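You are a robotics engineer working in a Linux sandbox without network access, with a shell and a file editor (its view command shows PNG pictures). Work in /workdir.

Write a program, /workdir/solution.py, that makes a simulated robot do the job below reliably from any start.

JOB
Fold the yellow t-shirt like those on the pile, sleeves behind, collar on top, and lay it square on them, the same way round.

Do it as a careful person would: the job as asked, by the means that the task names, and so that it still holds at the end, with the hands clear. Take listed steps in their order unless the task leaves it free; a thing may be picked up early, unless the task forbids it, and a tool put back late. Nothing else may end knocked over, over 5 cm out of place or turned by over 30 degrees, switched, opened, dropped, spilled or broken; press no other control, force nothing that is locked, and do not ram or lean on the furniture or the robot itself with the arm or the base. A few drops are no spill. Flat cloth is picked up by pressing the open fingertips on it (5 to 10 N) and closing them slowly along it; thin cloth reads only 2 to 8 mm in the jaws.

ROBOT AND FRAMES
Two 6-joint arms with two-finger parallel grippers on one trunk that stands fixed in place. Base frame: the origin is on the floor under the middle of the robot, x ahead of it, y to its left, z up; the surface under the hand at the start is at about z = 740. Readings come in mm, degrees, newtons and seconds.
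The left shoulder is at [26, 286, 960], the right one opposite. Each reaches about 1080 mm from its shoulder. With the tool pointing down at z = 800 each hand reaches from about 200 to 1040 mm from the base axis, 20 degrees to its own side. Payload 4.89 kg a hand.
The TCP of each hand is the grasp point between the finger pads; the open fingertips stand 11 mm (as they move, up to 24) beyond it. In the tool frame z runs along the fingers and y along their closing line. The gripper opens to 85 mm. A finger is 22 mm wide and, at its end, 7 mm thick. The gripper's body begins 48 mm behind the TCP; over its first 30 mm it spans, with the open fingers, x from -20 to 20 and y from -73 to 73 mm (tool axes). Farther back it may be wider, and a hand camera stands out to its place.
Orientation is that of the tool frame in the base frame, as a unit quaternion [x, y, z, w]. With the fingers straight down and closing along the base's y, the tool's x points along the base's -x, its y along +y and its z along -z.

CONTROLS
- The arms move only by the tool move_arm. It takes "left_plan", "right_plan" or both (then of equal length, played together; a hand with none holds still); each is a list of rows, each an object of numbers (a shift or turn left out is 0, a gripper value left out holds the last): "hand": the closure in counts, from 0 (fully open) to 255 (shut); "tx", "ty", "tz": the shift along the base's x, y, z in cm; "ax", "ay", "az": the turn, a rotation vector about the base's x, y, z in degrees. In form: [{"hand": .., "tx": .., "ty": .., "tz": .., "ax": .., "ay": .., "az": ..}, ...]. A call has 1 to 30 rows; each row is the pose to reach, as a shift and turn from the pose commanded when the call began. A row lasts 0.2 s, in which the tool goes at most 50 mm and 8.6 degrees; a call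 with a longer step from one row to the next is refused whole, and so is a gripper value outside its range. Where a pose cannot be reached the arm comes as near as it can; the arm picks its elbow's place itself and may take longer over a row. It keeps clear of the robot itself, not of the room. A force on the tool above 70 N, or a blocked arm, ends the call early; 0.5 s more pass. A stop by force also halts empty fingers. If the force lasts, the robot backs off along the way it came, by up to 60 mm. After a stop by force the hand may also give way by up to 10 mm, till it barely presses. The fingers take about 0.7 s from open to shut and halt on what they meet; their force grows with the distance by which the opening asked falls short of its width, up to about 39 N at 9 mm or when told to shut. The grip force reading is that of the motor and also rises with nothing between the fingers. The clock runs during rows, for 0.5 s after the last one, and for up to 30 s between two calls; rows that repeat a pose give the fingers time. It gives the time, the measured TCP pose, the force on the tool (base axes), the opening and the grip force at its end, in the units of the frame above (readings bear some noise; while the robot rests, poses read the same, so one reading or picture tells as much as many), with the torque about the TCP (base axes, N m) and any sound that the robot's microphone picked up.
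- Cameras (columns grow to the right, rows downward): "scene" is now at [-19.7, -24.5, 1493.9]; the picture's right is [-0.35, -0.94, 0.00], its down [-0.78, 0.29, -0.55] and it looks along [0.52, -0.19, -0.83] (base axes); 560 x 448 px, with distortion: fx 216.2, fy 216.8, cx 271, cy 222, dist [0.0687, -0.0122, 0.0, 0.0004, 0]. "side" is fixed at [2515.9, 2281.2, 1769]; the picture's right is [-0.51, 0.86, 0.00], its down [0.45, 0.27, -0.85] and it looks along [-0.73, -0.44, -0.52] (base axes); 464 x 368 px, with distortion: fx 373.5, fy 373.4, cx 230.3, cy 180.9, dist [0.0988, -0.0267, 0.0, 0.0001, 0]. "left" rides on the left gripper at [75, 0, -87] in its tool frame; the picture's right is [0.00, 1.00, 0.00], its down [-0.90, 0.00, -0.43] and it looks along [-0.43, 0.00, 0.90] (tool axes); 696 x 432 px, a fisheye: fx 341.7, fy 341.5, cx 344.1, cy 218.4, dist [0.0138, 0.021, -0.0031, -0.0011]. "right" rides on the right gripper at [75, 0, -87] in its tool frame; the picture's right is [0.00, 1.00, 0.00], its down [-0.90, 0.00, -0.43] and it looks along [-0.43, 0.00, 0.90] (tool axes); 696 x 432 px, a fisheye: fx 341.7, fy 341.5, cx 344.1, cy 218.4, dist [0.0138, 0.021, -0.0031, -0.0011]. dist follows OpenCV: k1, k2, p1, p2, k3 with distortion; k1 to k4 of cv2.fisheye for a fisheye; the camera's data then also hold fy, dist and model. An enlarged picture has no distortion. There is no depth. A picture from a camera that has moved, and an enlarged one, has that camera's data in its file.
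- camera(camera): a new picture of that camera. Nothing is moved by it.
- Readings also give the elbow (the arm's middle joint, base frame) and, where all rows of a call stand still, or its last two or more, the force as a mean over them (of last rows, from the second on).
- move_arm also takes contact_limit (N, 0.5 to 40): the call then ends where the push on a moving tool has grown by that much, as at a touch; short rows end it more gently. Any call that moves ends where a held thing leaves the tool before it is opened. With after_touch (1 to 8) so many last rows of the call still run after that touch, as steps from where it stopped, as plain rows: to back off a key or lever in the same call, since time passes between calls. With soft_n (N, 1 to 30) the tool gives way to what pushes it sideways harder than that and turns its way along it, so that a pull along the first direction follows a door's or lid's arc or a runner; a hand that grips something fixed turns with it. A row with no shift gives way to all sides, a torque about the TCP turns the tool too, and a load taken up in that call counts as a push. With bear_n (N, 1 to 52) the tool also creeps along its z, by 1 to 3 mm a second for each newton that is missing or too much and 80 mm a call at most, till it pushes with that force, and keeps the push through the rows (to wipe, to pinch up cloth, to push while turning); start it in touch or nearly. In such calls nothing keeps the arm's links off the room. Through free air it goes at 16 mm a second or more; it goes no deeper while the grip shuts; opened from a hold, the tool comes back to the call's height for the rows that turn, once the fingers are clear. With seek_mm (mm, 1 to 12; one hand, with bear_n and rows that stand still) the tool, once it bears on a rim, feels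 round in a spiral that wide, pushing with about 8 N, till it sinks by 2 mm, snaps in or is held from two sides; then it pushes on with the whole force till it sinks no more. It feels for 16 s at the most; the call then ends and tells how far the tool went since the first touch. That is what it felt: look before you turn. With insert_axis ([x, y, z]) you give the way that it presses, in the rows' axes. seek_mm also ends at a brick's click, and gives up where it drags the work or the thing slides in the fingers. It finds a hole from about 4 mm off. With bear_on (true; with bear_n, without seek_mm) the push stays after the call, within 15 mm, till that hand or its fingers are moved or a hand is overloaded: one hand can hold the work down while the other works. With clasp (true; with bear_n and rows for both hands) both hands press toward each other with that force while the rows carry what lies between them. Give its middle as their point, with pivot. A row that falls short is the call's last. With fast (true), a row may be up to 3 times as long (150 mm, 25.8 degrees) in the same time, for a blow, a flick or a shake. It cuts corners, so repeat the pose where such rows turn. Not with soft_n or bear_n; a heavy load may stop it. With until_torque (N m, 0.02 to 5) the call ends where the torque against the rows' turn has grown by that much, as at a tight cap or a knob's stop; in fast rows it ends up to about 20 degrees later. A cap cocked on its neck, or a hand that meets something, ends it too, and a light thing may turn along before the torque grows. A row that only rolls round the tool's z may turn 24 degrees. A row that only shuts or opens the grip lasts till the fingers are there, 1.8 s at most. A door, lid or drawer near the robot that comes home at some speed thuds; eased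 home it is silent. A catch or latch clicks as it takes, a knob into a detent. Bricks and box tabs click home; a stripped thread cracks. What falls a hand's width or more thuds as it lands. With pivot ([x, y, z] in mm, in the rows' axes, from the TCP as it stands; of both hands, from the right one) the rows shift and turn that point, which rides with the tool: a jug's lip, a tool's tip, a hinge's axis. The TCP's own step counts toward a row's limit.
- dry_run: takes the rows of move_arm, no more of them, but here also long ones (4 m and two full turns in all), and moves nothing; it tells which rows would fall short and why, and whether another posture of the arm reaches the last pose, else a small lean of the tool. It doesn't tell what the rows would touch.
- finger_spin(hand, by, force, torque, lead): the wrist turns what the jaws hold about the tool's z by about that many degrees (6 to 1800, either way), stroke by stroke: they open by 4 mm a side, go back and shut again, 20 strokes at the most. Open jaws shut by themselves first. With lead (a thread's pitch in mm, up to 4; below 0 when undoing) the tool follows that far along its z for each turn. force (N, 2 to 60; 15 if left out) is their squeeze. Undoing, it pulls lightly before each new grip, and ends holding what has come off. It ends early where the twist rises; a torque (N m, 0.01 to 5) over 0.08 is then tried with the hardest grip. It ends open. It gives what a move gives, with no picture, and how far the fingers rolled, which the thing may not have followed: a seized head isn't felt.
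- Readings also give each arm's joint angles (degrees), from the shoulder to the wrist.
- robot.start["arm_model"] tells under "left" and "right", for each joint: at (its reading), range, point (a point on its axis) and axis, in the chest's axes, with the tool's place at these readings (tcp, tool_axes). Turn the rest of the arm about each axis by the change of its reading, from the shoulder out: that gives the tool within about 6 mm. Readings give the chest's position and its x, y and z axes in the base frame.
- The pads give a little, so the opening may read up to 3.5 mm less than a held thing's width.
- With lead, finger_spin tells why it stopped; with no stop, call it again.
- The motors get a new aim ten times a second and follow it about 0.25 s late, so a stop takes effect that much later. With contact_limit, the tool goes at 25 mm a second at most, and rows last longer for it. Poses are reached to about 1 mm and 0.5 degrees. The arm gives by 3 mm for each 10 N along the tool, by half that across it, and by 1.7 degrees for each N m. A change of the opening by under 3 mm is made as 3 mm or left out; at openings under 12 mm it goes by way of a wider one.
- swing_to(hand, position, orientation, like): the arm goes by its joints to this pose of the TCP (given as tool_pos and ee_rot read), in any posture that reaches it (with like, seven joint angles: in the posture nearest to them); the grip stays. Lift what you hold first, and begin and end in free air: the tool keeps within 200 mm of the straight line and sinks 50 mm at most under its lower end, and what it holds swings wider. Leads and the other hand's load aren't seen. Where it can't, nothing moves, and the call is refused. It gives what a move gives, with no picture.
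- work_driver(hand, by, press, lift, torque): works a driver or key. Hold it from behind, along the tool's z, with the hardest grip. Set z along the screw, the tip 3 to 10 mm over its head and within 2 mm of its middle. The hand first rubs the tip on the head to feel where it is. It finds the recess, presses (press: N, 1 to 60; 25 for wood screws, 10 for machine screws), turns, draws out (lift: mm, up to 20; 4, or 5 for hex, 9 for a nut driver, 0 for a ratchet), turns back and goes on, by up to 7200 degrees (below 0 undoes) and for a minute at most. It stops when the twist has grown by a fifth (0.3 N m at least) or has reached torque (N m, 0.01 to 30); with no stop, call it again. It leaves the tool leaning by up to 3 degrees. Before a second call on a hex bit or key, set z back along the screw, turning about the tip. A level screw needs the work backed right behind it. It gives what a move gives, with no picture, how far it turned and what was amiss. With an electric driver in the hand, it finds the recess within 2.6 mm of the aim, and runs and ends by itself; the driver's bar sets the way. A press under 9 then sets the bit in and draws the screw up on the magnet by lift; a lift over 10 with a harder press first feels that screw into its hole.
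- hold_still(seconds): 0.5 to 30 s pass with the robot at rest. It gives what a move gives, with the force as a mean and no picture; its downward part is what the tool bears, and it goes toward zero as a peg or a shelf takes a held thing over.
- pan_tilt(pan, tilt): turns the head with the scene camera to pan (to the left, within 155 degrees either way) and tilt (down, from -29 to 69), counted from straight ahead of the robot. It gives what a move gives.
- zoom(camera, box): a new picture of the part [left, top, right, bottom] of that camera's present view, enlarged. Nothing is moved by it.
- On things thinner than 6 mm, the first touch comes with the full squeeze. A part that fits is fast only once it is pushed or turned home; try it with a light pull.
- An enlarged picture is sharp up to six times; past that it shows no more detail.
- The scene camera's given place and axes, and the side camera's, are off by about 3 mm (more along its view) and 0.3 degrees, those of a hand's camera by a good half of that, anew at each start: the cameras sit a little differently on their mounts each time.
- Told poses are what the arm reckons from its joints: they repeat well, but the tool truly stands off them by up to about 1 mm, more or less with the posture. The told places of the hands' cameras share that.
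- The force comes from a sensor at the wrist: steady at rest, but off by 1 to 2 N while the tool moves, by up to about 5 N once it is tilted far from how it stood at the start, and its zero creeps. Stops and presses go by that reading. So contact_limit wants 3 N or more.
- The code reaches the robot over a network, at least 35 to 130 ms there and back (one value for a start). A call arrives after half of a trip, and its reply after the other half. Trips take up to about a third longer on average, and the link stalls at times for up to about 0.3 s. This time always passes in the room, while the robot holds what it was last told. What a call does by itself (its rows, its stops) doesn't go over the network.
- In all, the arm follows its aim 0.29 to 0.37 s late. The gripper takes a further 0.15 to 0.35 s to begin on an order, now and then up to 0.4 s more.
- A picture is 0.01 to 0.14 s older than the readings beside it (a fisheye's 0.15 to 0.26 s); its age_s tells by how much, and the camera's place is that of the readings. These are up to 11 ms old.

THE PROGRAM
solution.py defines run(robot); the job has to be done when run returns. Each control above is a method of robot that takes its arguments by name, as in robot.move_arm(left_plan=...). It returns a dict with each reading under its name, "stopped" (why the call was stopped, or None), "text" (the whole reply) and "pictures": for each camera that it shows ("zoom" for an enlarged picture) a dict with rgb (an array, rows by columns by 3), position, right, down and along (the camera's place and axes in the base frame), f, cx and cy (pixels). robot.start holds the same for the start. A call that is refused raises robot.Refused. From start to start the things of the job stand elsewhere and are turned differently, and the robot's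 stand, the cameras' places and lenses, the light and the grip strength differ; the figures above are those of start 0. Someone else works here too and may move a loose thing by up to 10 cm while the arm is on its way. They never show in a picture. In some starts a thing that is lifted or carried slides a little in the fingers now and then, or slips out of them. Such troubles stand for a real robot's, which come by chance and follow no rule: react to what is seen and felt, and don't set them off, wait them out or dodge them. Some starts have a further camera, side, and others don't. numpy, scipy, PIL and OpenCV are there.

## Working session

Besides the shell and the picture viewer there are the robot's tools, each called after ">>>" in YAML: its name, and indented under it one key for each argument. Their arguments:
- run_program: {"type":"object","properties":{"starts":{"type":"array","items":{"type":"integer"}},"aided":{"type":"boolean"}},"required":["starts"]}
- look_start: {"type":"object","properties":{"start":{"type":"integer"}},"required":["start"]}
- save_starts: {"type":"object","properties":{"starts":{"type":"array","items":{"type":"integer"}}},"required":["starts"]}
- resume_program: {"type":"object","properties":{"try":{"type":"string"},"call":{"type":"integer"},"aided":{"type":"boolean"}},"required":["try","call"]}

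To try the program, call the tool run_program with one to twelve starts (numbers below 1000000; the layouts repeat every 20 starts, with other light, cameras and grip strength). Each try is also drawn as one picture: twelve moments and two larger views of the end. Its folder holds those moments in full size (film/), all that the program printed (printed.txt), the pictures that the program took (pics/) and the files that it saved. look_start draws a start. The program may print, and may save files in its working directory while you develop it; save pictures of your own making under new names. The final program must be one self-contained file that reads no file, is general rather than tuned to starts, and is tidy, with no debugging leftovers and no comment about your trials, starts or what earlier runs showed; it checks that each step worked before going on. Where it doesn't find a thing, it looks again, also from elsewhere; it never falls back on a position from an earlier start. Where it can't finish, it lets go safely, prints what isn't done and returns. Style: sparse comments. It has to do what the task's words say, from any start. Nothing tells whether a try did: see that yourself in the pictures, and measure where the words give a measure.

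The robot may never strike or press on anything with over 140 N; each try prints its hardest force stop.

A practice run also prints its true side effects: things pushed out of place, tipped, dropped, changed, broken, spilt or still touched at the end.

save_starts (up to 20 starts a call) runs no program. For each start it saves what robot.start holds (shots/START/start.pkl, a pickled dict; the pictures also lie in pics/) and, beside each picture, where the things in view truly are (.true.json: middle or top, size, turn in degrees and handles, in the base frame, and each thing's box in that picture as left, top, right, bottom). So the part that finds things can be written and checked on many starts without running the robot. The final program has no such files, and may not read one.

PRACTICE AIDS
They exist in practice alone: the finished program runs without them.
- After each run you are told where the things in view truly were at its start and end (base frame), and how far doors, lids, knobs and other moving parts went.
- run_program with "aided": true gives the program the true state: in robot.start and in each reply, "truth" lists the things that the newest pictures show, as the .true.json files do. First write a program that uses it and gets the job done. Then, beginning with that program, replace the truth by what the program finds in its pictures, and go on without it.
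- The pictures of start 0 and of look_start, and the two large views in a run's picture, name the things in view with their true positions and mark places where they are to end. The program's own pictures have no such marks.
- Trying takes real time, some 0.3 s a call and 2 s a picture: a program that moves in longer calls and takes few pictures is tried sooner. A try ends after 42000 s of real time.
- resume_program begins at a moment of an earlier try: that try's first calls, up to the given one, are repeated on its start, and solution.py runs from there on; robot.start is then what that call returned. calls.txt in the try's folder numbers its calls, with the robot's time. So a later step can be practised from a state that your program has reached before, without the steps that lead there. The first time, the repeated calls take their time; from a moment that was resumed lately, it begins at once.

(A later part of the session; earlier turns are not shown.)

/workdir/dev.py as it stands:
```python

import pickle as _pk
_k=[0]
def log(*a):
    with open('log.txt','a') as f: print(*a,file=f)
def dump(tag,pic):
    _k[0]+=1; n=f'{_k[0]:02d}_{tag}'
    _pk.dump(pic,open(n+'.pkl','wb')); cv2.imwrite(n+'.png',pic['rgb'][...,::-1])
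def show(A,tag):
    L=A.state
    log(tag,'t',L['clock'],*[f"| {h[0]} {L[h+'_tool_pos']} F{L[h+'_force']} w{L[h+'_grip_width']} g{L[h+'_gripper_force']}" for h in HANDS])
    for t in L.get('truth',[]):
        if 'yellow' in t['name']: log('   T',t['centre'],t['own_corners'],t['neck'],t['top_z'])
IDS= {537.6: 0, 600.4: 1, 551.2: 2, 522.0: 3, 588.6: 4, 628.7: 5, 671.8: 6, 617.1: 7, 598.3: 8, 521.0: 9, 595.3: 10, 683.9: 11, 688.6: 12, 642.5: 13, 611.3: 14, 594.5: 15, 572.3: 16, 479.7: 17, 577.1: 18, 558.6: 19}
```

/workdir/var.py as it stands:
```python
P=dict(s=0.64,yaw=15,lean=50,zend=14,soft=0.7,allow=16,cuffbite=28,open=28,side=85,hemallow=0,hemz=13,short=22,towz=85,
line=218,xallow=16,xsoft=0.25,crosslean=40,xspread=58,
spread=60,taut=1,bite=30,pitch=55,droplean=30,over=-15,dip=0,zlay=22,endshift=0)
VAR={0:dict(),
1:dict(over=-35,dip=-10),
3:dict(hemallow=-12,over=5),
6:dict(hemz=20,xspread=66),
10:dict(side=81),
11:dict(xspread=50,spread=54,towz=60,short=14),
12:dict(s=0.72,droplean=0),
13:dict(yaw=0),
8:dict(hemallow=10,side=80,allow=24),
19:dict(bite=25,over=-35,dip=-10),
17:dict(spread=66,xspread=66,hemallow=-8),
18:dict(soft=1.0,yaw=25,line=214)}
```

>>> run_program:
  starts: [0,1,3,6,8,10,11,12,13,17,18,19]
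  aided: true

```text
start 0: the program crashed; ended at 72 s after 62 calls; force stops 0; side effects: none; picture: runs/010_start0/film.png
truly, at the start (base frame, mm): yellow t-shirt middle [528.0, -148.0, 742.0], its own corners (two of the hem, then the upper outer ends) [[755.0, 24.0, 742.0], [763.0, -309.0, 742.0], [420.0, -403.0, 743.0], [407.0, 101.0, 743.0]], the middle of its top edge [325.0, -153.0, 742.0], 100% lying open; jam jar middle [543.0, -509.0, 773.0], turned -90.0 degrees; folded t-shirt middle [514.0, 293.0, 771.0], turned -93.0 degrees; folded t-shirt middle [524.0, 293.0, 750.0], turned -95.0 degrees; jam jar middle [543.0, -595.0, 773.0], turned -90.0 degrees; jam jar middle [464.0, -552.0, 773.0], turned -90.0 degrees; jam jar middle [543.0, -681.0, 773.0], turned -90.0 degrees; jam jar middle [464.0, -638.0, 773.0], turned -90.0 degrees; jar clip middle [388.0, -514.0, 760.0], turned -84.0 degrees; washing basket middle [790.0, 265.0, 777.0], turned -88.0 degrees; jar clip middle [388.0, -610.0, 760.0], turned -94.0 degrees
truly, at the end (base frame, mm): yellow t-shirt middle [436.0, -134.0, 752.0], its own corners (two of the hem, then the upper outer ends) [[326.0, -110.0, 744.0], [320.0, -145.0, 742.0], [414.0, -71.0, 752.0], [404.0, -187.0, 749.0]], the middle of its top edge [333.0, -138.0, 742.0], 26% lying open; folded t-shirt middle [514.0, 293.0, 771.0], turned -93.0 degrees; folded t-shirt middle [524.0, 293.0, 750.0], turned -95.0 degrees; jam jar middle [543.0, -509.0, 773.0], turned -90.0 degrees; washing basket middle [790.0, 265.0, 777.0], turned -88.0 degrees; jam jar middle [464.0, -552.0, 773.0], turned -90.0 degrees; jam jar middle [543.0, -595.0, 773.0], turned -90.0 degrees; jar clip middle [388.0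, -514.0, 760.0], turned -84.0 degrees; jam jar middle [464.0, -638.0, 773.0], turned -90.0 degrees; jam jar middle [543.0, -681.0, 773.0], turned -90.0 degrees; jar clip middle [388.0, -610.0, 760.0], turned -94.0 degrees; jar clip middle [309.0, -562.0, 760.0], turned -97.0 degrees
Traceback (most recent call last):
  File "solution.py", line 614, in run
    Job(robot).work()
    ~~~~~~~~~~~~~~~^^
  File "solution.py", line 596, in work
    packet = Packet(outline, f.angle + 180)
  File "solution.py", line 177, in __init__
    middle, (a, b), slant = cv2.minAreaRect(outline.astype(np.float32))
                                            ^^^^^^^^^^^^^^
AttributeError: 'NoneType' object has no attribute 'astype'

start 1: the program ran to its end; ended at 113 s after 85 calls; force stops 0; side effects: none; picture: runs/010_start1/film.png
truly, at the start (base frame, mm): yellow t-shirt middle [609.0, -91.0, 742.0], its own corners (two of the hem, then the upper outer ends) [[825.0, 96.0, 742.0], [854.0, -236.0, 742.0], [517.0, -352.0, 743.0], [472.0, 151.0, 743.0]], the middle of its top edge [407.0, -109.0, 742.0], 100% lying open; jam jar middle [643.0, -459.0, 773.0], turned -90.0 degrees; jam jar middle [564.0, -502.0, 773.0], turned -90.0 degrees; jam jar middle [643.0, -545.0, 773.0], turned -90.0 degrees; jar clip middle [488.0, -464.0, 760.0], turned -84.0 degrees; jam jar middle [564.0, -588.0, 773.0], turned -90.0 degrees; jar clip middle [488.0, -560.0, 760.0], turned -94.0 degrees; folded t-shirt middle [470.0, 354.0, 771.0], turned -87.0 degrees; jam jar middle [643.0, -631.0, 773.0], turned -90.0 degrees; folded t-shirt middle [481.0, 359.0, 750.0], turned -90.0 degrees; jar clip middle [409.0, -512.0, 760.0], turned -97.0 degrees; jar clip middle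 [488.0, -656.0, 760.0], turned -81.0 degrees; jar clip middle [409.0, -608.0, 760.0], turned -87.0 degrees; washing basket middle [890.0, 315.0, 777.0], turned -88.0 degrees
truly, at the end (base frame, mm): yellow t-shirt middle [443.0, 354.0, 796.0], its own corners (two of the hem, then the upper outer ends) [[514.0, 392.0, 787.0], [522.0, 316.0, 786.0], [490.0, 406.0, 802.0], [516.0, 322.0, 792.0]], the middle of its top edge [565.0, 361.0, 783.0], 27% lying open; jam jar middle [643.0, -459.0, 773.0], turned -90.0 degrees; jam jar middle [564.0, -502.0, 773.0], turned -90.0 degrees; jar clip middle [488.0, -464.0, 760.0], turned -84.0 degrees; jam jar middle [643.0, -545.0, 773.0], turned -90.0 degrees; jam jar middle [564.0, -588.0, 773.0], turned -90.0 degrees; jar clip middle [488.0, -560.0, 760.0], turned -94.0 degrees; jar clip middle [409.0, -512.0, 760.0], turned -97.0 degrees; jam jar middle [643.0, -631.0, 773.0], turned -90.0 degrees; folded t-shirt middle [470.0, 354.0, 771.0], turned -87.0 degrees; folded t-shirt middle [481.0, 359.0, 750.0], turned -90.0 degrees; jar clip middle [409.0, -608.0, 760.0], turned -87.0 degrees; jar clip middle [488.0, -656.0, 760.0], turned -81.0 degrees

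start 3: the program ran to its end; ended at 106 s after 78 calls; force stops 0; side effects: none; picture: runs/010_start3/film.png
truly, at the start (base frame, mm): yellow t-shirt middle [534.0, 0.0, 742.0], its own corners (two of the hem, then the upper outer ends) [[753.0, 182.0, 742.0], [777.0, -150.0, 742.0], [437.0, -260.0, 743.0], [402.0, 243.0, 743.0]], the middle of its top edge [332.0, -14.0, 742.0], 100% lying open; jam jar middle [593.0, -409.0, 773.0], turned -90.0 degrees; jam jar middle [514.0, -452.0, 773.0], turned -90.0 degrees; jam jar middle [593.0, -495.0, 773.0], turned -90.0 degrees; folded t-shirt middle [556.0, 387.0, 771.0], turned -82.0 degrees; jar clip middle [438.0, -414.0, 760.0], turned -84.0 degrees; folded t-shirt middle [567.0, 397.0, 750.0], turned -85.0 degrees; jam jar middle [514.0, -538.0, 773.0], turned -90.0 degrees; jam jar middle [593.0, -581.0, 773.0], turned -90.0 degrees; jar clip middle [438.0, -510.0, 760.0], turned -94.0 degrees; jar clip middle [359.0, -462.0, 760.0], turned -97.0 degrees; jar clip middle [438.0, -606.0, 760.0], turned -81.0 degrees; jar clip middle [359.0, -558.0, 760.0], turned -87.0 degrees; washing basket middle [840.0, 365.0, 777.0], turned -88.0 degrees
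truly, at the end (base frame, mm): yellow t-shirt middle [548.0, 394.0, 796.0], its own corners (two of the hem, then the upper outer ends) [[618.0, 456.0, 785.0], [638.0, 369.0, 790.0], [599.0, 440.0, 805.0], [618.0, 368.0, 799.0]], the middle of its top edge [663.0, 397.0, 783.0], 28% lying open; jam jar middle [593.0, -409.0, 773.0], turned -90.0 degrees; jam jar middle [514.0, -452.0, 773.0], turned -90.0 degrees; jam jar middle [593.0, -495.0, 773.0], turned -90.0 degrees; jar clip middle [438.0, -414.0, 760.0], turned -84.0 degrees; jam jar middle [514.0, -538.0, 773.0], turned -90.0 degrees; jam jar middle [593.0, -581.0, 773.0], turned -90.0 degrees; jar clip middle [438.0, -510.0, 760.0], turned -94.0 degrees; jar clip middle [359.0, -462.0, 760.0], turned -97.0 degrees; folded t-shirt middle [555.0, 387.0, 771.0], turned -82.0 degrees; jar clip middle [438.0, -606.0, 760.0], turned -81.0 degrees; folded t-shirt middle [567.0, 397.0, 750.0], turned -85.0 degrees; washing basket middle [840.0, 365.0, 777.0], turned -88.0 degrees; jar clip middle [359.0, -558.0, 760.0], turned -87.0 degrees

start 6: the program ran to its end; ended at 106 s after 79 calls; force stops 0; side effects: none; picture: runs/010_start6/film.png
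truly, at the start (base frame, mm): yellow t-shirt middle [487.0, 15.0, 742.0], its own corners (two of the hem, then the upper outer ends) [[707.0, 196.0, 742.0], [729.0, -137.0, 742.0], [389.0, -245.0, 743.0], [356.0, 259.0, 743.0]], the middle of its top edge [285.0, 2.0, 742.0], 100% lying open; washing basket middle [790.0, 415.0, 777.0], turned -88.0 degrees; folded t-shirt middle [484.0, 438.0, 771.0], turned -94.0 degrees; folded t-shirt middle [494.0, 437.0, 750.0], turned -97.0 degrees; jam jar middle [543.0, -359.0, 773.0], turned -90.0 degrees; jam jar middle [464.0, -402.0, 773.0], turned -90.0 degrees; jar clip middle [388.0, -364.0, 760.0], turned -84.0 degrees; jam jar middle [543.0, -445.0, 773.0], turned -90.0 degrees; jam jar middle [464.0, -488.0, 773.0], turned -90.0 degrees; jar clip middle [388.0, -460.0, 760.0], turned -94.0 degrees; jar clip middle [309.0, -412.0, 760.0], turned -97.0 degrees
truly, at the end (base frame, mm): yellow t-shirt middle [477.0, 438.0, 796.0], its own corners (two of the hem, then the upper outer ends) [[557.0, 461.0, 787.0], [556.0, 399.0, 791.0], [535.0, 438.0, 792.0], [522.0, 386.0, 802.0]], the middle of its top edge [597.0, 429.0, 782.0], 28% lying open; jam jar middle [543.0, -359.0, 773.0], turned -90.0 degrees; jam jar middle [543.0, -445.0, 773.0], turned -90.0 degrees; jam jar middle [464.0, -402.0, 773.0], turned -90.0 degrees; jam jar middle [464.0, -488.0, 773.0], turned -90.0 degrees; jam jar middle [543.0, -531.0, 773.0], turned -90.0 degrees; jar clip middle [388.0, -364.0, 760.0], turned -84.0 degrees; jar clip middle [388.0, -460.0, 760.0], turned -94.0 degrees; jar clip middle [309.0, -412.0, 760.0], turned -97.0 degrees; folded t-shirt middle [484.0, 438.0, 771.0], turned -94.0 degrees; jar clip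 middle [388.0, -556.0, 760.0], turned -81.0 degrees; folded t-shirt middle [494.0, 437.0, 750.0], turned -97.0 degrees; washing basket middle [790.0, 415.0, 777.0], turned -88.0 degrees; jar clip middle [309.0, -508.0, 760.0], turned -87.0 degrees

start 8: the program ran to its end; ended at 107 s after 80 calls; force stops 0; side effects: none; picture: runs/010_start8/film.png
truly, at the start (base frame, mm): yellow t-shirt middle [534.0, -50.0, 742.0], its own corners (two of the hem, then the upper outer ends) [[753.0, 132.0, 742.0], [777.0, -200.0, 742.0], [437.0, -310.0, 743.0], [402.0, 193.0, 743.0]], the middle of its top edge [332.0, -65.0, 742.0], 100% lying open; jam jar middle [593.0, -459.0, 773.0], turned -90.0 degrees; folded t-shirt middle [573.0, 309.0, 771.0], turned -88.0 degrees; jam jar middle [514.0, -502.0, 773.0], turned -90.0 degrees; jam jar middle [593.0, -545.0, 773.0], turned -90.0 degrees; folded t-shirt middle [583.0, 314.0, 750.0], turned -91.0 degrees; jar clip middle [438.0, -464.0, 760.0], turned -84.0 degrees; jam jar middle [514.0, -588.0, 773.0], turned -90.0 degrees; jar clip middle [438.0, -560.0, 760.0], turned -94.0 degrees; jam jar middle [593.0, -631.0, 773.0], turned -90.0 degrees; jar clip middle [359.0, -512.0, 760.0], turned -97.0 degrees; washing basket middle [840.0, 315.0, 777.0], turned -88.0 degrees
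truly, at the end (base frame, mm): yellow t-shirt middle [570.0, 308.0, 796.0], its own corners (two of the hem, then the upper outer ends) [[655.0, 353.0, 788.0], [649.0, 263.0, 787.0], [620.0, 349.0, 800.0], [619.0, 298.0, 787.0]], the middle of its top edge [681.0, 307.0, 785.0], 29% lying open; jam jar middle [593.0, -459.0, 773.0], turned -90.0 degrees; jam jar middle [514.0, -502.0, 773.0], turned -90.0 degrees; jam jar middle [593.0, -545.0, 773.0], turned -90.0 degrees; jar clip middle [438.0, -464.0, 760.0], turned -84.0 degrees; jam jar middle [514.0, -588.0, 773.0], turned -90.0 degrees; jar clip middle [438.0, -560.0, 760.0], turned -94.0 degrees; jam jar middle [593.0, -631.0, 773.0], turned -90.0 degrees; jar clip middle [359.0, -512.0, 760.0], turned -97.0 degrees; folded t-shirt middle [571.0, 309.0, 771.0], turned -88.0 degrees; folded t-shirt middle [581.0, 314.0, 750.0], turned -91.0 degrees; washing basket middle [840.0, 315.0, 777.0], turned -88.0 degrees; jar clip middle [438.0, -656.0, 760.0], turned -81.0 degrees; jar clip middle [359.0, -608.0, 760.0], turned -87.0 degrees

start 10: the program ran to its end; ended at 109 s after 83 calls; force stops 0; side effects: none; picture: runs/010_start10/film.png
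truly, at the start (base frame, mm): yellow t-shirt middle [584.0, -100.0, 742.0], its own corners (two of the hem, then the upper outer ends) [[803.0, 82.0, 742.0], [827.0, -250.0, 742.0], [487.0, -360.0, 743.0], [452.0, 143.0, 743.0]], the middle of its top edge [382.0, -115.0, 742.0], 100% lying open; folded t-shirt middle [480.0, 262.0, 771.0], turned -75.0 degrees; folded t-shirt middle [490.0, 274.0, 750.0], turned -78.0 degrees; jar clip middle [488.0, -514.0, 760.0], turned -84.0 degrees; jam jar middle [643.0, -509.0, 773.0], turned -90.0 degrees; jam jar middle [564.0, -552.0, 773.0], turned -90.0 degrees; jar clip middle [409.0, -562.0, 760.0], turned -97.0 degrees; jam jar middle [643.0, -595.0, 773.0], turned -90.0 degrees; jar clip middle [488.0, -610.0, 760.0], turned -94.0 degrees; washing basket middle [890.0, 265.0, 777.0], turned -88.0 degrees; jam jar middle [564.0, -638.0, 773.0], turned -90.0 degrees
truly, at the end (base frame, mm): yellow t-shirt middle [472.0, 256.0, 795.0], its own corners (two of the hem, then the upper outer ends) [[558.0, 296.0, 791.0], [568.0, 243.0, 786.0], [501.0, 302.0, 790.0], [532.0, 211.0, 801.0]], the middle of its top edge [585.0, 270.0, 783.0], 26% lying open; jam jar middle [643.0, -509.0, 773.0], turned -90.0 degrees; jam jar middle [564.0, -552.0, 773.0], turned -90.0 degrees; jar clip middle [488.0, -514.0, 760.0], turned -84.0 degrees; jam jar middle [643.0, -595.0, 773.0], turned -90.0 degrees; jar clip middle [409.0, -562.0, 760.0], turned -97.0 degrees; jar clip middle [488.0, -610.0, 760.0], turned -94.0 degrees; jam jar middle [564.0, -638.0, 773.0], turned -90.0 degrees; folded t-shirt middle [480.0, 262.0, 771.0], turned -75.0 degrees; folded t-shirt middle [490.0, 274.0, 750.0], turned -78.0 degrees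; jam jar middle [643.0, -681.0, 773.0], turned -90.0 degrees

start 11: the program ran to its end; ended at 109 s after 85 calls; force stops 0; side effects: none; picture: runs/010_start11/film.png
truly, at the start (base frame, mm): yellow t-shirt middle [555.0, -61.0, 742.0], its own corners (two of the hem, then the upper outer ends) [[754.0, 143.0, 742.0], [812.0, -185.0, 742.0], [486.0, -329.0, 743.0], [398.0, 167.0, 743.0]], the middle of its top edge [355.0, -96.0, 742.0], 100% lying open; jam jar middle [593.0, -409.0, 773.0], turned -90.0 degrees; jar clip middle [438.0, -414.0, 760.0], turned -84.0 degrees; jam jar middle [514.0, -452.0, 773.0], turned -90.0 degrees; washing basket middle [840.0, 365.0, 777.0], turned -88.0 degrees; jam jar middle [593.0, -495.0, 773.0], turned -90.0 degrees; folded t-shirt middle [465.0, 363.0, 771.0], turned -84.0 degrees; jar clip middle [359.0, -462.0, 760.0], turned -97.0 degrees; folded t-shirt middle [477.0, 372.0, 750.0], turned -86.0 degrees; jar clip middle [438.0, -510.0, 760.0], turned -94.0 degrees; jam jar middle [514.0, -538.0, 773.0], turned -90.0 degrees; jam jar middle [593.0, -581.0, 773.0], turned -90.0 degrees
truly, at the end (base frame, mm): yellow t-shirt middle [452.0, 359.0, 795.0], its own corners (two of the hem, then the upper outer ends) [[537.0, 423.0, 790.0], [549.0, 327.0, 788.0], [489.0, 359.0, 786.0], [500.0, 323.0, 799.0]], the middle of its top edge [563.0, 367.0, 784.0], 27% lying open; jam jar middle [593.0, -409.0, 773.0], turned -90.0 degrees; jam jar middle [514.0, -452.0, 773.0], turned -90.0 degrees; jam jar middle [593.0, -495.0, 773.0], turned -90.0 degrees; jar clip middle [438.0, -414.0, 760.0], turned -84.0 degrees; jam jar middle [514.0, -538.0, 773.0], turned -90.0 degrees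; jam jar middle [593.0, -581.0, 773.0], turned -90.0 degrees; jar clip middle [438.0, -510.0, 760.0], turned -94.0 degrees; jar clip middle [359.0, -462.0, 760.0], turned -97.0 degrees; folded t-shirt middle [465.0, 363.0, 771.0], turned -84.0 degrees; jar clip middle [438.0, -606.0, 760.0], turned -81.0 degrees; folded t-shirt middle [477.0, 372.0, 750.0], turned -86.0 degrees; jar clip middle [359.0, -558.0, 760.0], turned -87.0 degrees

start 12: the program ran to its end; ended at 107 s after 78 calls; force stops 0; side effects: none; picture: runs/010_start12/film.png
truly, at the start (base frame, mm): yellow t-shirt middle [544.0, -67.0, 742.0], its own corners (two of the hem, then the upper outer ends) [[755.0, 126.0, 742.0], [793.0, -205.0, 742.0], [459.0, -330.0, 743.0], [401.0, 171.0, 743.0]], the middle of its top edge [343.0, -90.0, 742.0], 100% lying open; washing basket middle [840.0, 365.0, 777.0], turned -88.0 degrees; jam jar middle [593.0, -409.0, 773.0], turned -90.0 degrees; jam jar middle [593.0, -495.0, 773.0], turned -90.0 degrees; folded t-shirt middle [422.0, 374.0, 771.0], turned -98.0 degrees; folded t-shirt middle [432.0, 371.0, 750.0], turned -100.0 degrees; jam jar middle [514.0, -452.0, 773.0], turned -90.0 degrees; jam jar middle [593.0, -581.0, 773.0], turned -90.0 degrees; jam jar middle [514.0, -538.0, 773.0], turned -90.0 degrees; jar clip middle [438.0, -414.0, 760.0], turned -84.0 degrees; jar clip middle [438.0, -510.0, 760.0], turned -94.0 degrees
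truly, at the end (base frame, mm): yellow t-shirt middle [412.0, 371.0, 798.0], its own corners (two of the hem, then the upper outer ends) [[513.0, 427.0, 802.0], [486.0, 321.0, 785.0], [439.0, 359.0, 786.0], [457.0, 372.0, 794.0]], the middle of its top edge [524.0, 348.0, 783.0], 29% lying open; jam jar middle [593.0, -409.0, 773.0], turned -90.0 degrees; jam jar middle [514.0, -452.0, 773.0], turned -90.0 degrees; jam jar middle [593.0, -495.0, 773.0], turned -90.0 degrees; jar clip middle [438.0, -414.0, 760.0], turned -84.0 degrees; jam jar middle [514.0, -538.0, 773.0], turned -90.0 degrees; jam jar middle [593.0, -581.0, 773.0], turned -90.0 degrees; jar clip middle [438.0, -510.0, 760.0], turned -94.0 degrees; jar clip middle [359.0, -462.0, 760.0], turned -97.0 degrees; folded t-shirt middle [422.0, 374.0, 771.0], turned -98.0 degrees; folded t-shirt middle [432.0, 371.0, 750.0], turned -100.0 degrees; jar clip middle [438.0, -606.0, 760.0], turned -81.0 degrees; jar clip middle [359.0, -558.0, 760.0], turned -87.0 degrees

start 13: the program ran to its end; ended at 107 s after 88 calls; force stops 0; side effects: none; picture: runs/010_start13/film.png
truly, at the start (base frame, mm): yellow t-shirt middle [589.0, -148.0, 742.0], its own corners (two of the hem, then the upper outer ends) [[804.0, 40.0, 742.0], [835.0, -292.0, 742.0], [498.0, -409.0, 743.0], [451.0, 93.0, 743.0]], the middle of its top edge [387.0, -166.0, 742.0], 100% lying open; jam jar middle [593.0, -509.0, 773.0], turned -90.0 degrees; jam jar middle [593.0, -595.0, 773.0], turned -90.0 degrees; jam jar middle [514.0, -552.0, 773.0], turned -90.0 degrees; folded t-shirt middle [499.0, 282.0, 771.0], turned -88.0 degrees; folded t-shirt middle [510.0, 287.0, 750.0], turned -90.0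 degrees; washing basket middle [840.0, 265.0, 777.0], turned -88.0 degrees; jar clip middle [438.0, -514.0, 760.0], turned -84.0 degrees; jam jar middle [593.0, -681.0, 773.0], turned -90.0 degrees; jam jar middle [514.0, -638.0, 773.0], turned -90.0 degrees; jar clip middle [438.0, -610.0, 760.0], turned -94.0 degrees; jar clip middle [359.0, -562.0, 760.0], turned -97.0 degrees
truly, at the end (base frame, mm): yellow t-shirt middle [497.0, 282.0, 796.0], its own corners (two of the hem, then the upper outer ends) [[571.0, 327.0, 787.0], [565.0, 240.0, 783.0], [537.0, 284.0, 787.0], [558.0, 236.0, 808.0]], the middle of its top edge [615.0, 274.0, 781.0], 28% lying open; jam jar middle [593.0, -509.0, 773.0], turned -90.0 degrees; jam jar middle [514.0, -552.0, 773.0], turned -90.0 degrees; jar clip middle [438.0, -514.0, 760.0], turned -84.0 degrees; jam jar middle [593.0, -595.0, 773.0], turned -90.0 degrees; folded t-shirt middle [497.0, 281.0, 771.0], turned -88.0 degrees; jam jar middle [514.0, -638.0, 773.0], turned -90.0 degrees; jar clip middle [438.0, -610.0, 760.0], turned -94.0 degrees; folded t-shirt middle [508.0, 286.0, 750.0], turned -90.0 degrees; jar clip middle [359.0, -562.0, 760.0], turned -97.0 degrees; jam jar middle [593.0, -681.0, 773.0], turned -90.0 degrees; washing basket middle [840.0, 265.0, 777.0], turned -88.0 degrees

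start 17: the program ran to its end; ended at 108 s after 79 calls; force stops 0; side effects: none; picture: runs/010_start17/film.png
truly, at the start (base frame, mm): yellow t-shirt middle [559.0, 63.0, 742.0], its own corners (two of the hem, then the upper outer ends) [[778.0, 245.0, 742.0], [802.0, -87.0, 742.0], [462.0, -197.0, 742.0], [427.0, 306.0, 742.0]], the middle of its top edge [357.0, 48.0, 742.0], 100% lying open; folded t-shirt middle [516.0, 494.0, 771.0], turned -87.0 degrees; folded t-shirt middle [527.0, 499.0, 750.0], turned -90.0 degrees; jam jar middle [593.0, -309.0, 773.0], turned -90.0 degrees; jar clip middle [438.0, -314.0, 760.0], turned -84.0 degrees; jam jar middle [514.0, -352.0, 773.0], turned -90.0 degrees; jam jar middle [593.0, -395.0, 773.0], turned -90.0 degrees; jar clip middle [359.0, -362.0, 760.0], turned -97.0 degrees; jar clip middle [438.0, -410.0, 760.0], turned -94.0 degrees; jam jar middle [514.0, -438.0, 773.0], turned -90.0 degrees
truly, at the end (base frame, mm): yellow t-shirt middle [502.0, 496.0, 797.0], its own corners (two of the hem, then the upper outer ends) [[589.0, 542.0, 790.0], [583.0, 461.0, 785.0], [556.0, 543.0, 799.0], [548.0, 490.0, 787.0]], the middle of its top edge [621.0, 490.0, 783.0], 28% lying open; jam jar middle [593.0, -309.0, 773.0], turned -90.0 degrees; jam jar middle [593.0, -395.0, 773.0], turned -90.0 degrees; jam jar middle [514.0, -352.0, 773.0], turned -90.0 degrees; jam jar middle [514.0, -438.0, 773.0], turned -90.0 degrees; jam jar middle [593.0, -481.0, 773.0], turned -90.0 degrees; jar clip middle [438.0, -314.0, 760.0], turned -84.0 degrees; jar clip middle [438.0, -410.0, 760.0], turned -94.0 degrees; jar clip middle [438.0, -506.0, 760.0], turned -81.0 degrees; jar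 clip middle [359.0, -362.0, 760.0], turned -97.0 degrees; jar clip middle [359.0, -458.0, 760.0], turned -87.0 degrees; folded t-shirt middle [516.0, 494.0, 771.0], turned -87.0 degrees; folded t-shirt middle [527.0, 499.0, 750.0], turned -90.0 degrees; washing basket middle [840.0, 465.0, 777.0], turned -88.0 degrees; leaflet middle [769.0, -680.0, 873.0], turned -90.0 degrees

start 18: the program ran to its end; ended at 104 s after 81 calls; force stops 0; side effects: none; picture: runs/010_start18/film.png
truly, at the start (base frame, mm): yellow t-shirt middle [534.0, 50.0, 742.0], its own corners (two of the hem, then the upper outer ends) [[753.0, 232.0, 742.0], [777.0, -100.0, 742.0], [437.0, -210.0, 743.0], [402.0, 293.0, 743.0]], the middle of its top edge [332.0, 35.0, 742.0], 100% lying open; jam jar middle [593.0, -359.0, 773.0], turned -90.0 degrees; jar clip middle [438.0, -364.0, 760.0], turned -84.0 degrees; jam jar middle [514.0, -402.0, 773.0], turned -90.0 degrees; folded t-shirt middle [514.0, 406.0, 771.0], turned -79.0 degrees; folded t-shirt middle [525.0, 419.0, 750.0], turned -81.0 degrees; jam jar middle [593.0, -445.0, 773.0], turned -90.0 degrees; jar clip middle [359.0, -412.0, 760.0], turned -97.0 degrees; jar clip middle [438.0, -460.0, 760.0], turned -94.0 degrees; jam jar middle [514.0, -488.0, 773.0], turned -90.0 degrees; jam jar middle [593.0, -531.0, 773.0], turned -90.0 degrees; washing basket middle [840.0, 415.0, 777.0], turned -88.0 degrees; jar clip middle [359.0, -508.0, 760.0], turned -87.0 degrees
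truly, at the end (base frame, mm): yellow t-shirt middle [496.0, 414.0, 796.0], its own corners (two of the hem, then the upper outer ends) [[571.0, 490.0, 785.0], [590.0, 399.0, 791.0], [547.0, 430.0, 791.0], [557.0, 392.0, 797.0]], the middle of its top edge [599.0, 450.0, 783.0], 27% lying open; jam jar middle [593.0, -359.0, 773.0], turned -90.0 degrees; jam jar middle [514.0, -402.0, 773.0], turned -90.0 degrees; jam jar middle [593.0, -445.0, 773.0], turned -90.0 degrees; jar clip middle [438.0, -364.0, 760.0], turned -84.0 degrees; jam jar middle [514.0, -488.0, 773.0], turned -90.0 degrees; jam jar middle [593.0, -531.0, 773.0], turned -90.0 degrees; jar clip middle [438.0, -460.0, 760.0], turned -94.0 degrees; jar clip middle [359.0, -412.0, 760.0], turned -97.0 degrees; jar clip middle [438.0, -556.0, 760.0], turned -81.0 degrees; jar clip middle [359.0, -508.0, 760.0], turned -87.0 degrees; folded t-shirt middle [514.0, 406.0, 771.0], turned -79.0 degrees; folded t-shirt middle [524.0, 419.0, 750.0], turned -81.0 degrees

start 19: the program ran to its end; ended at 86 s after 68 calls; force stops 0; side effects: child tee is still touched; picture: runs/010_start19/film.png
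truly, at the start (base frame, mm): yellow t-shirt middle [513.0, -17.0, 742.0], its own corners (two of the hem, then the upper outer ends) [[730.0, 168.0, 742.0], [757.0, -163.0, 742.0], [419.0, -277.0, 743.0], [378.0, 226.0, 743.0]], the middle of its top edge [311.0, -33.0, 742.0], 100% lying open; jam jar middle [543.0, -359.0, 773.0], turned -90.0 degrees; folded t-shirt middle [466.0, 426.0, 771.0], turned -96.0 degrees; folded t-shirt middle [475.0, 423.0, 750.0], turned -98.0 degrees; jam jar middle [464.0, -402.0, 773.0], turned -90.0 degrees; jar clip middle [388.0, -364.0, 760.0], turned -84.0 degrees; jam jar middle [543.0, -445.0, 773.0], turned -90.0 degrees; washing basket middle [790.0, 415.0, 777.0], turned -88.0 degrees; jam jar middle [464.0, -488.0, 773.0], turned -90.0 degrees; jar clip middle [388.0, -460.0, 760.0], turned -94.0 degrees; jar clip middle [309.0, -412.0, 760.0], turned -97.0 degrees; jam jar middle [543.0, -531.0, 773.0], turned -90.0 degrees
truly, at the end (base frame, mm): yellow t-shirt middle [493.0, 422.0, 934.0], its own corners (two of the hem, then the upper outer ends) [[494.0, 491.0, 838.0], [481.0, 381.0, 830.0], [481.0, 394.0, 899.0], [462.0, 411.0, 881.0]], the middle of its top edge [521.0, 415.0, 817.0], 11% lying open; folded t-shirt middle [466.0, 426.0, 771.0], turned -96.0 degrees; folded t-shirt middle [475.0, 423.0, 750.0], turned -98.0 degrees; washing basket middle [790.0, 415.0, 777.0], turned -88.0 degrees
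trouble: a move ended 54 mm short (None)
```

```bash
cd /workdir; ls; ls runs | tail -15; wc -l core.py job.py var.py dev.py
```

```text
arm.py
core.py
dev.py
dry1.py
e1.py
e2.py
e3.py
e4.py
fake.py
ids.py
job.py
job_007.py
job_009.py
lay.py
lib.py
m1.py
m2.py
m3.py
mont.py
pics
runs
shots
solution.py
start0
t1.py
t2.py
t3.py
t4.py
t5.py
t6.py
t7.py
v
var.py
009_start2
009_start5
009_start9
010_start0
010_start1
010_start10
010_start11
010_start12
010_start13
010_start17
010_start18
010_start19
010_start3
010_start6
010_start8
  269 core.py
  318 job.py
   15 var.py
   14 dev.py
  616 total
```

```bash
cd /workdir; cat core.py
```

```text
import cv2
import numpy as np
from scipy.spatial import cKDTree
from scipy.spatial.transform import Rotation as Rot

HANDS = ("left", "right")
TABLE = 740.0
TIP = 24.0  # fingertips beyond the TCP, jaws nearly shut
Z = np.array([0.0, 0.0, 1.0])
DOWN = Rot.from_quat([0, 1, 0, 0])
PARK = {"left": np.array([600.0, 330.0, 1010.0]), "right": np.array([600.0, -330.0, 1010.0])}


class Trouble(Exception):
    pass


# ---------------------------------------------------------------- geometry

def unit(v):
    return np.asarray(v, float) / np.linalg.norm(v)


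def turn(axis, degrees):
    return Rot.from_rotvec(unit(axis) * degrees, degrees=True)


def heading(v):
    return np.degrees(np.arctan2(v[1], v[0]))


def upright(closing, like):
    """Fingers down, closing along `closing`, the tool's y on the side of `like`."""
    y = unit(closing) * np.sign(np.dot(closing, like))
    return Rot.from_matrix(np.column_stack([np.cross(y, -Z), y, -Z]))


def pose(tip, rot, width):
    return np.asarray(tip, float) - rot.apply([0, 0, TIP]), rot, width


class Frame:
    """Axes on the table: u at `angle` from the base's x, v to the left of it."""

    def __init__(self, origin, angle):
        self.origin = np.array([origin[0], origin[1], TABLE])
        self.angle = angle
        self.u = turn(Z, angle).apply([1, 0, 0])
        self.v = np.cross(Z, self.u)

    def at(self, u, v, height=0.0):
        return self.origin + u * self.u + v * self.v + height * Z

    def local(self, points):
        return (np.asarray(points)[..., :2] - self.origin[:2]) @ np.array([self.u[:2], self.v[:2]]).T

    def world(self, uv):
        return self.origin[:2] + np.asarray(uv) @ np.array([self.u[:2], self.v[:2]])


# ---------------------------------------------------------------- pictures

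def project(pic, points):
    d = np.asarray(points, float) - pic["position"]
    x, y, z = d @ pic["right"], d @ pic["down"], d @ pic["along"]
    k = pic.get("dist")
    if pic.get("model") == "fisheye":
        r = np.hypot(x, y) + 1e-9
        t = np.arctan2(r, z)
        g = t * (1 + k[0] * t**2 + k[1] * t**4 + k[2] * t**6 + k[3] * t**8) / r
        a, b, seen = x * g, y * g, t < 1.05
    else:
        a, b = x / np.maximum(z, 1), y / np.maximum(z, 1)
        r2 = a * a + b * b
        seen = (z > 1) & (r2 < 3.2)
        if k is not None and len(k) == 5:
            g = 1 + k[0] * r2 + k[1] * r2**2 + k[4] * r2**3
            a, b = (a * g + 2 * k[2] * a * b + k[3] * (r2 + 2 * a * a),
                    b * g + 2 * k[3] * a * b + k[2] * (r2 + 2 * b * b))
    return (np.where(seen, pic["cx"] + pic["f"] * a, -1e4),
            np.where(seen, pic["cy"] + pic.get("fy", pic["f"]) * b, -1e4))


class Plan:
    """A picture redrawn as seen from above on the level z, at 1 mm a pixel."""

    def __init__(self, pic, z, low, high):
        self.low = np.floor(low[:2])
        x, y = np.meshgrid(np.arange(self.low[0], high[0]), np.arange(self.low[1], high[1]))
        col, row = project(pic, np.stack([x, y, np.full_like(x, z)], -1))
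        self.rgb = cv2.remap(cv2.GaussianBlur(np.ascontiguousarray(pic["rgb"]), (0, 0), 0.7),
                             col.astype(np.float32), row.astype(np.float32), cv2.INTER_LINEAR)

    def colour(self, name):
        r, g, b = cv2.split(self.rgb.astype(np.float32))
        if name == "yellow":
            return (r > 45) & (b < 0.62 * r) & (g > 0.52 * r) & (g < 1.06 * r)
        return (r > 45) & (g < 0.68 * r) & (b < 0.68 * r) & (g < 1.45 * b + 8)

    def outline(self, name, least):
        mask = cv2.morphologyEx(self.colour(name).astype(np.uint8), cv2.MORPH_OPEN, np.ones((3, 3)))
        mask = cv2.morphologyEx(mask, cv2.MORPH_CLOSE, np.ones((5, 5)))
        found = cv2.findContours(mask, cv2.RETR_EXTERNAL, cv2.CHAIN_APPROX_NONE)[0]
        best = max(found, key=cv2.contourArea, default=None)
        if best is None or cv2.contourArea(best) < least:
            return None
        return best[:, 0] + self.low


def area(outline):
    return cv2.contourArea(outline.astype(np.float32))


def centroid(outline):
    m = cv2.moments(outline.astype(np.float32))
    return np.array([m["m10"], m["m01"]]) / m["m00"]


def fit_line(along, across):
    """across = slope * along + offset, with stray points left out."""
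    keep = np.ones(len(along), bool)
    for _ in range(4):
        slope, offset = np.polyfit(along[keep], across[keep], 1)
        miss = np.abs(across - slope * along - offset)
        keep = miss < max(1.5, 2.5 * np.median(miss))
    return slope, offset


def register(model, outline, frame):
    """Moves `frame` so that its points `model` lie on the outline; also gives the share that fits."""
    tree = cKDTree(outline)
    for reach in np.geomspace(80, 5, 40):
        dist, near = tree.query(frame.world(model))
        use = dist < max(reach, np.percentile(dist, 40))
        a, b = model[use], outline[near[use]]
        h = (a - a.mean(0)).T @ (b - b.mean(0))
        angle = np.degrees(np.arctan2(h[0, 1] - h[1, 0], h[0, 0] + h[1, 1]))
        frame = Frame(b.mean(0) - Frame((0, 0), angle).world(a.mean(0)), angle)
    return frame, np.mean(tree.query(frame.world(model))[0] < 5)


class Shirt:
    """The shape of the shirt lying open: u runs from the collar's tips to the hem."""

    def __init__(self, outline):
        middle, tree = centroid(outline), cKDTree(outline)

        def lopsided(angle):
            f = Frame(middle, angle)
            return np.mean(tree.query(f.world(f.local(outline[::4]) * [1, -1]))[0])

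        angle = min(np.arange(-90, 90, 2.0), key=lopsided)
        angle = min(angle + np.arange(-2, 2, 0.1), key=lopsided)
        self.lopsided = lopsided(angle)
        uv = Frame(middle, angle).local(outline)
        if uv[np.argmax(np.abs(uv[:, 1])), 0] > 0:
            angle, uv = angle + 180, -uv
        self.frame = Frame(Frame(middle, angle).at(uv[:, 0].min(), 0), angle)
        self.edge = uv = self.frame.local(outline)
        u, v = uv[:, 0], np.abs(uv[:, 1])
        self.length = np.percentile(u, 90)
        self.half = np.median(v[(u > 0.6 * self.length) & (u < 0.9 * self.length)])
        self.area = area(outline)
        corners = []
        for side in (1, -1):
            sleeve = uv[side * uv[:, 1] > self.half + 15] * [1, side]
            if len(sleeve) < 20:
                raise Trouble("the sleeves aren't spread out")
            corners.append([sleeve[np.argmax(sleeve @ [-0.25, 1])], sleeve[np.argmax(sleeve @ [1, 0.25])]])
        self.cuff = np.mean(corners, 0)


class Packet:
    """A folded shirt: u runs from the middle of its fold to the collar."""

    def __init__(self, outline, angle=None):
        middle, (a, b), slant = cv2.minAreaRect(outline.astype(np.float32))
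        if angle is None:
            angle = slant if a > b else slant + 90
            if Frame(middle, angle).local(centroid(outline))[0] > 0:
                angle += 180
        f = Frame(middle, (angle + 180) % 360 - 180)
        for _ in range(3):
            u, v = f.local(outline).T
            mid = (u > u.min() + 0.12 * np.ptp(u)) & (u < u.min() + 0.8 * np.ptp(u))
            left, right = (fit_line(u[k], v[k]) for k in (mid & (v > v.mean()), mid & (v < v.mean())))
            slope, offset = np.mean([left, right], 0)
            start = np.median(u[(np.abs(v - offset) < 60) & (u < u.mean())])
            f = Frame(f.at(start, offset + slope * start), f.angle + np.degrees(np.arctan(slope)))
        self.frame, self.outline = f, outline
        self.length = f.local(outline)[:, 0].max()
        self.width = left[1] - right[1] + (left[0] - right[0]) * self.length / 2
        self.taper = (left[0] - right[0]) * self.length


# ---------------------------------------------------------------- arms

class Arms:
    """Plays paths of (TCP position, orientation, opening) and keeps the last readings."""

    def __init__(self, robot):
        self.robot = robot
        self.state = robot.start

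    def note(self, reply):
        if "left_tool_pos" in reply:
            self.state = reply
        return reply

    def pos(self, hand):
        return np.array(self.state[hand + "_tool_pos"], float)

    def rot(self, hand):
        return Rot.from_quat(self.state[hand + "_ee_rot"])

    def tip(self, hand):
        return self.pos(hand) + self.rot(hand).apply([0, 0, TIP])

    def width(self, hand):
        return self.state[hand + "_grip_width"]

    def rows(self, hand, path):
        rows = []
        for p, r, width in path:
            shift = (p - self.pos(hand)) / 10
            spin = (r * self.rot(hand).inv()).as_rotvec(degrees=True)
            row = dict(zip(("tx", "ty", "tz", "ax", "ay", "az"), np.r_[shift, spin].round(3).tolist()))
            if width is not None:
                row["hand"] = counts(width)
            rows.append(row)
        return rows

    def divide(self, paths, step):
        at = {h: (self.pos(h), self.rot(h)) for h in paths}
        fine = {h: [] for h in paths}
        for i in range(max(map(len, paths.values()))):
            goal = {h: path[min(i, len(path) - 1)] for h, path in paths.items()}
            spin = {h: (goal[h][1] * at[h][1].inv()).as_rotvec(degrees=True) for h in paths}
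            n = int(np.ceil(max(max(np.linalg.norm(goal[h][0] - at[h][0]) / step,
                                    np.linalg.norm(spin[h]) / 8.2, 1) for h in paths)))
            for h in paths:
                fine[h] += [(at[h][0] + (goal[h][0] - at[h][0]) * k / n,
                             Rot.from_rotvec(spin[h] * k / n, degrees=True) * at[h][1], goal[h][2])
                            for k in range(1, n + 1)]
            at = goal
        return fine

    def reaches(self, paths):
        reply = self.robot.dry_run(**{h + "_plan": self.rows(h, path) for h, path in paths.items()})
        return "every row is in reach" in reply["text"]

    def play(self, paths, step=46):
        fine = self.divide(paths, step)
        for i in range(0, max(map(len, fine.values())), 30):
            part = {h: path[i:i + 30] for h, path in fine.items()}
            reply = self.note(self.robot.move_arm(**{h + "_plan": self.rows(h, p) for h, p in part.items()}))
            short = max(np.linalg.norm(self.pos(h) - p[-1][0]) for h, p in part.items())
            if reply["stopped"] or short > 15:
                raise Trouble(f"a move ended {short:.0f} mm short ({reply['stopped']})")

    def bear(self, rows, force):
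        self.note(self.robot.move_arm(**{h + "_plan": r for h, r in rows.items()}, bear_n=force))

    def picture(self, camera):
        return self.note(self.robot.camera(camera=camera))["pictures"][camera]


def counts(width):
    return int(round(np.clip(255 * (1 - width / 85), 0, 255)))
```

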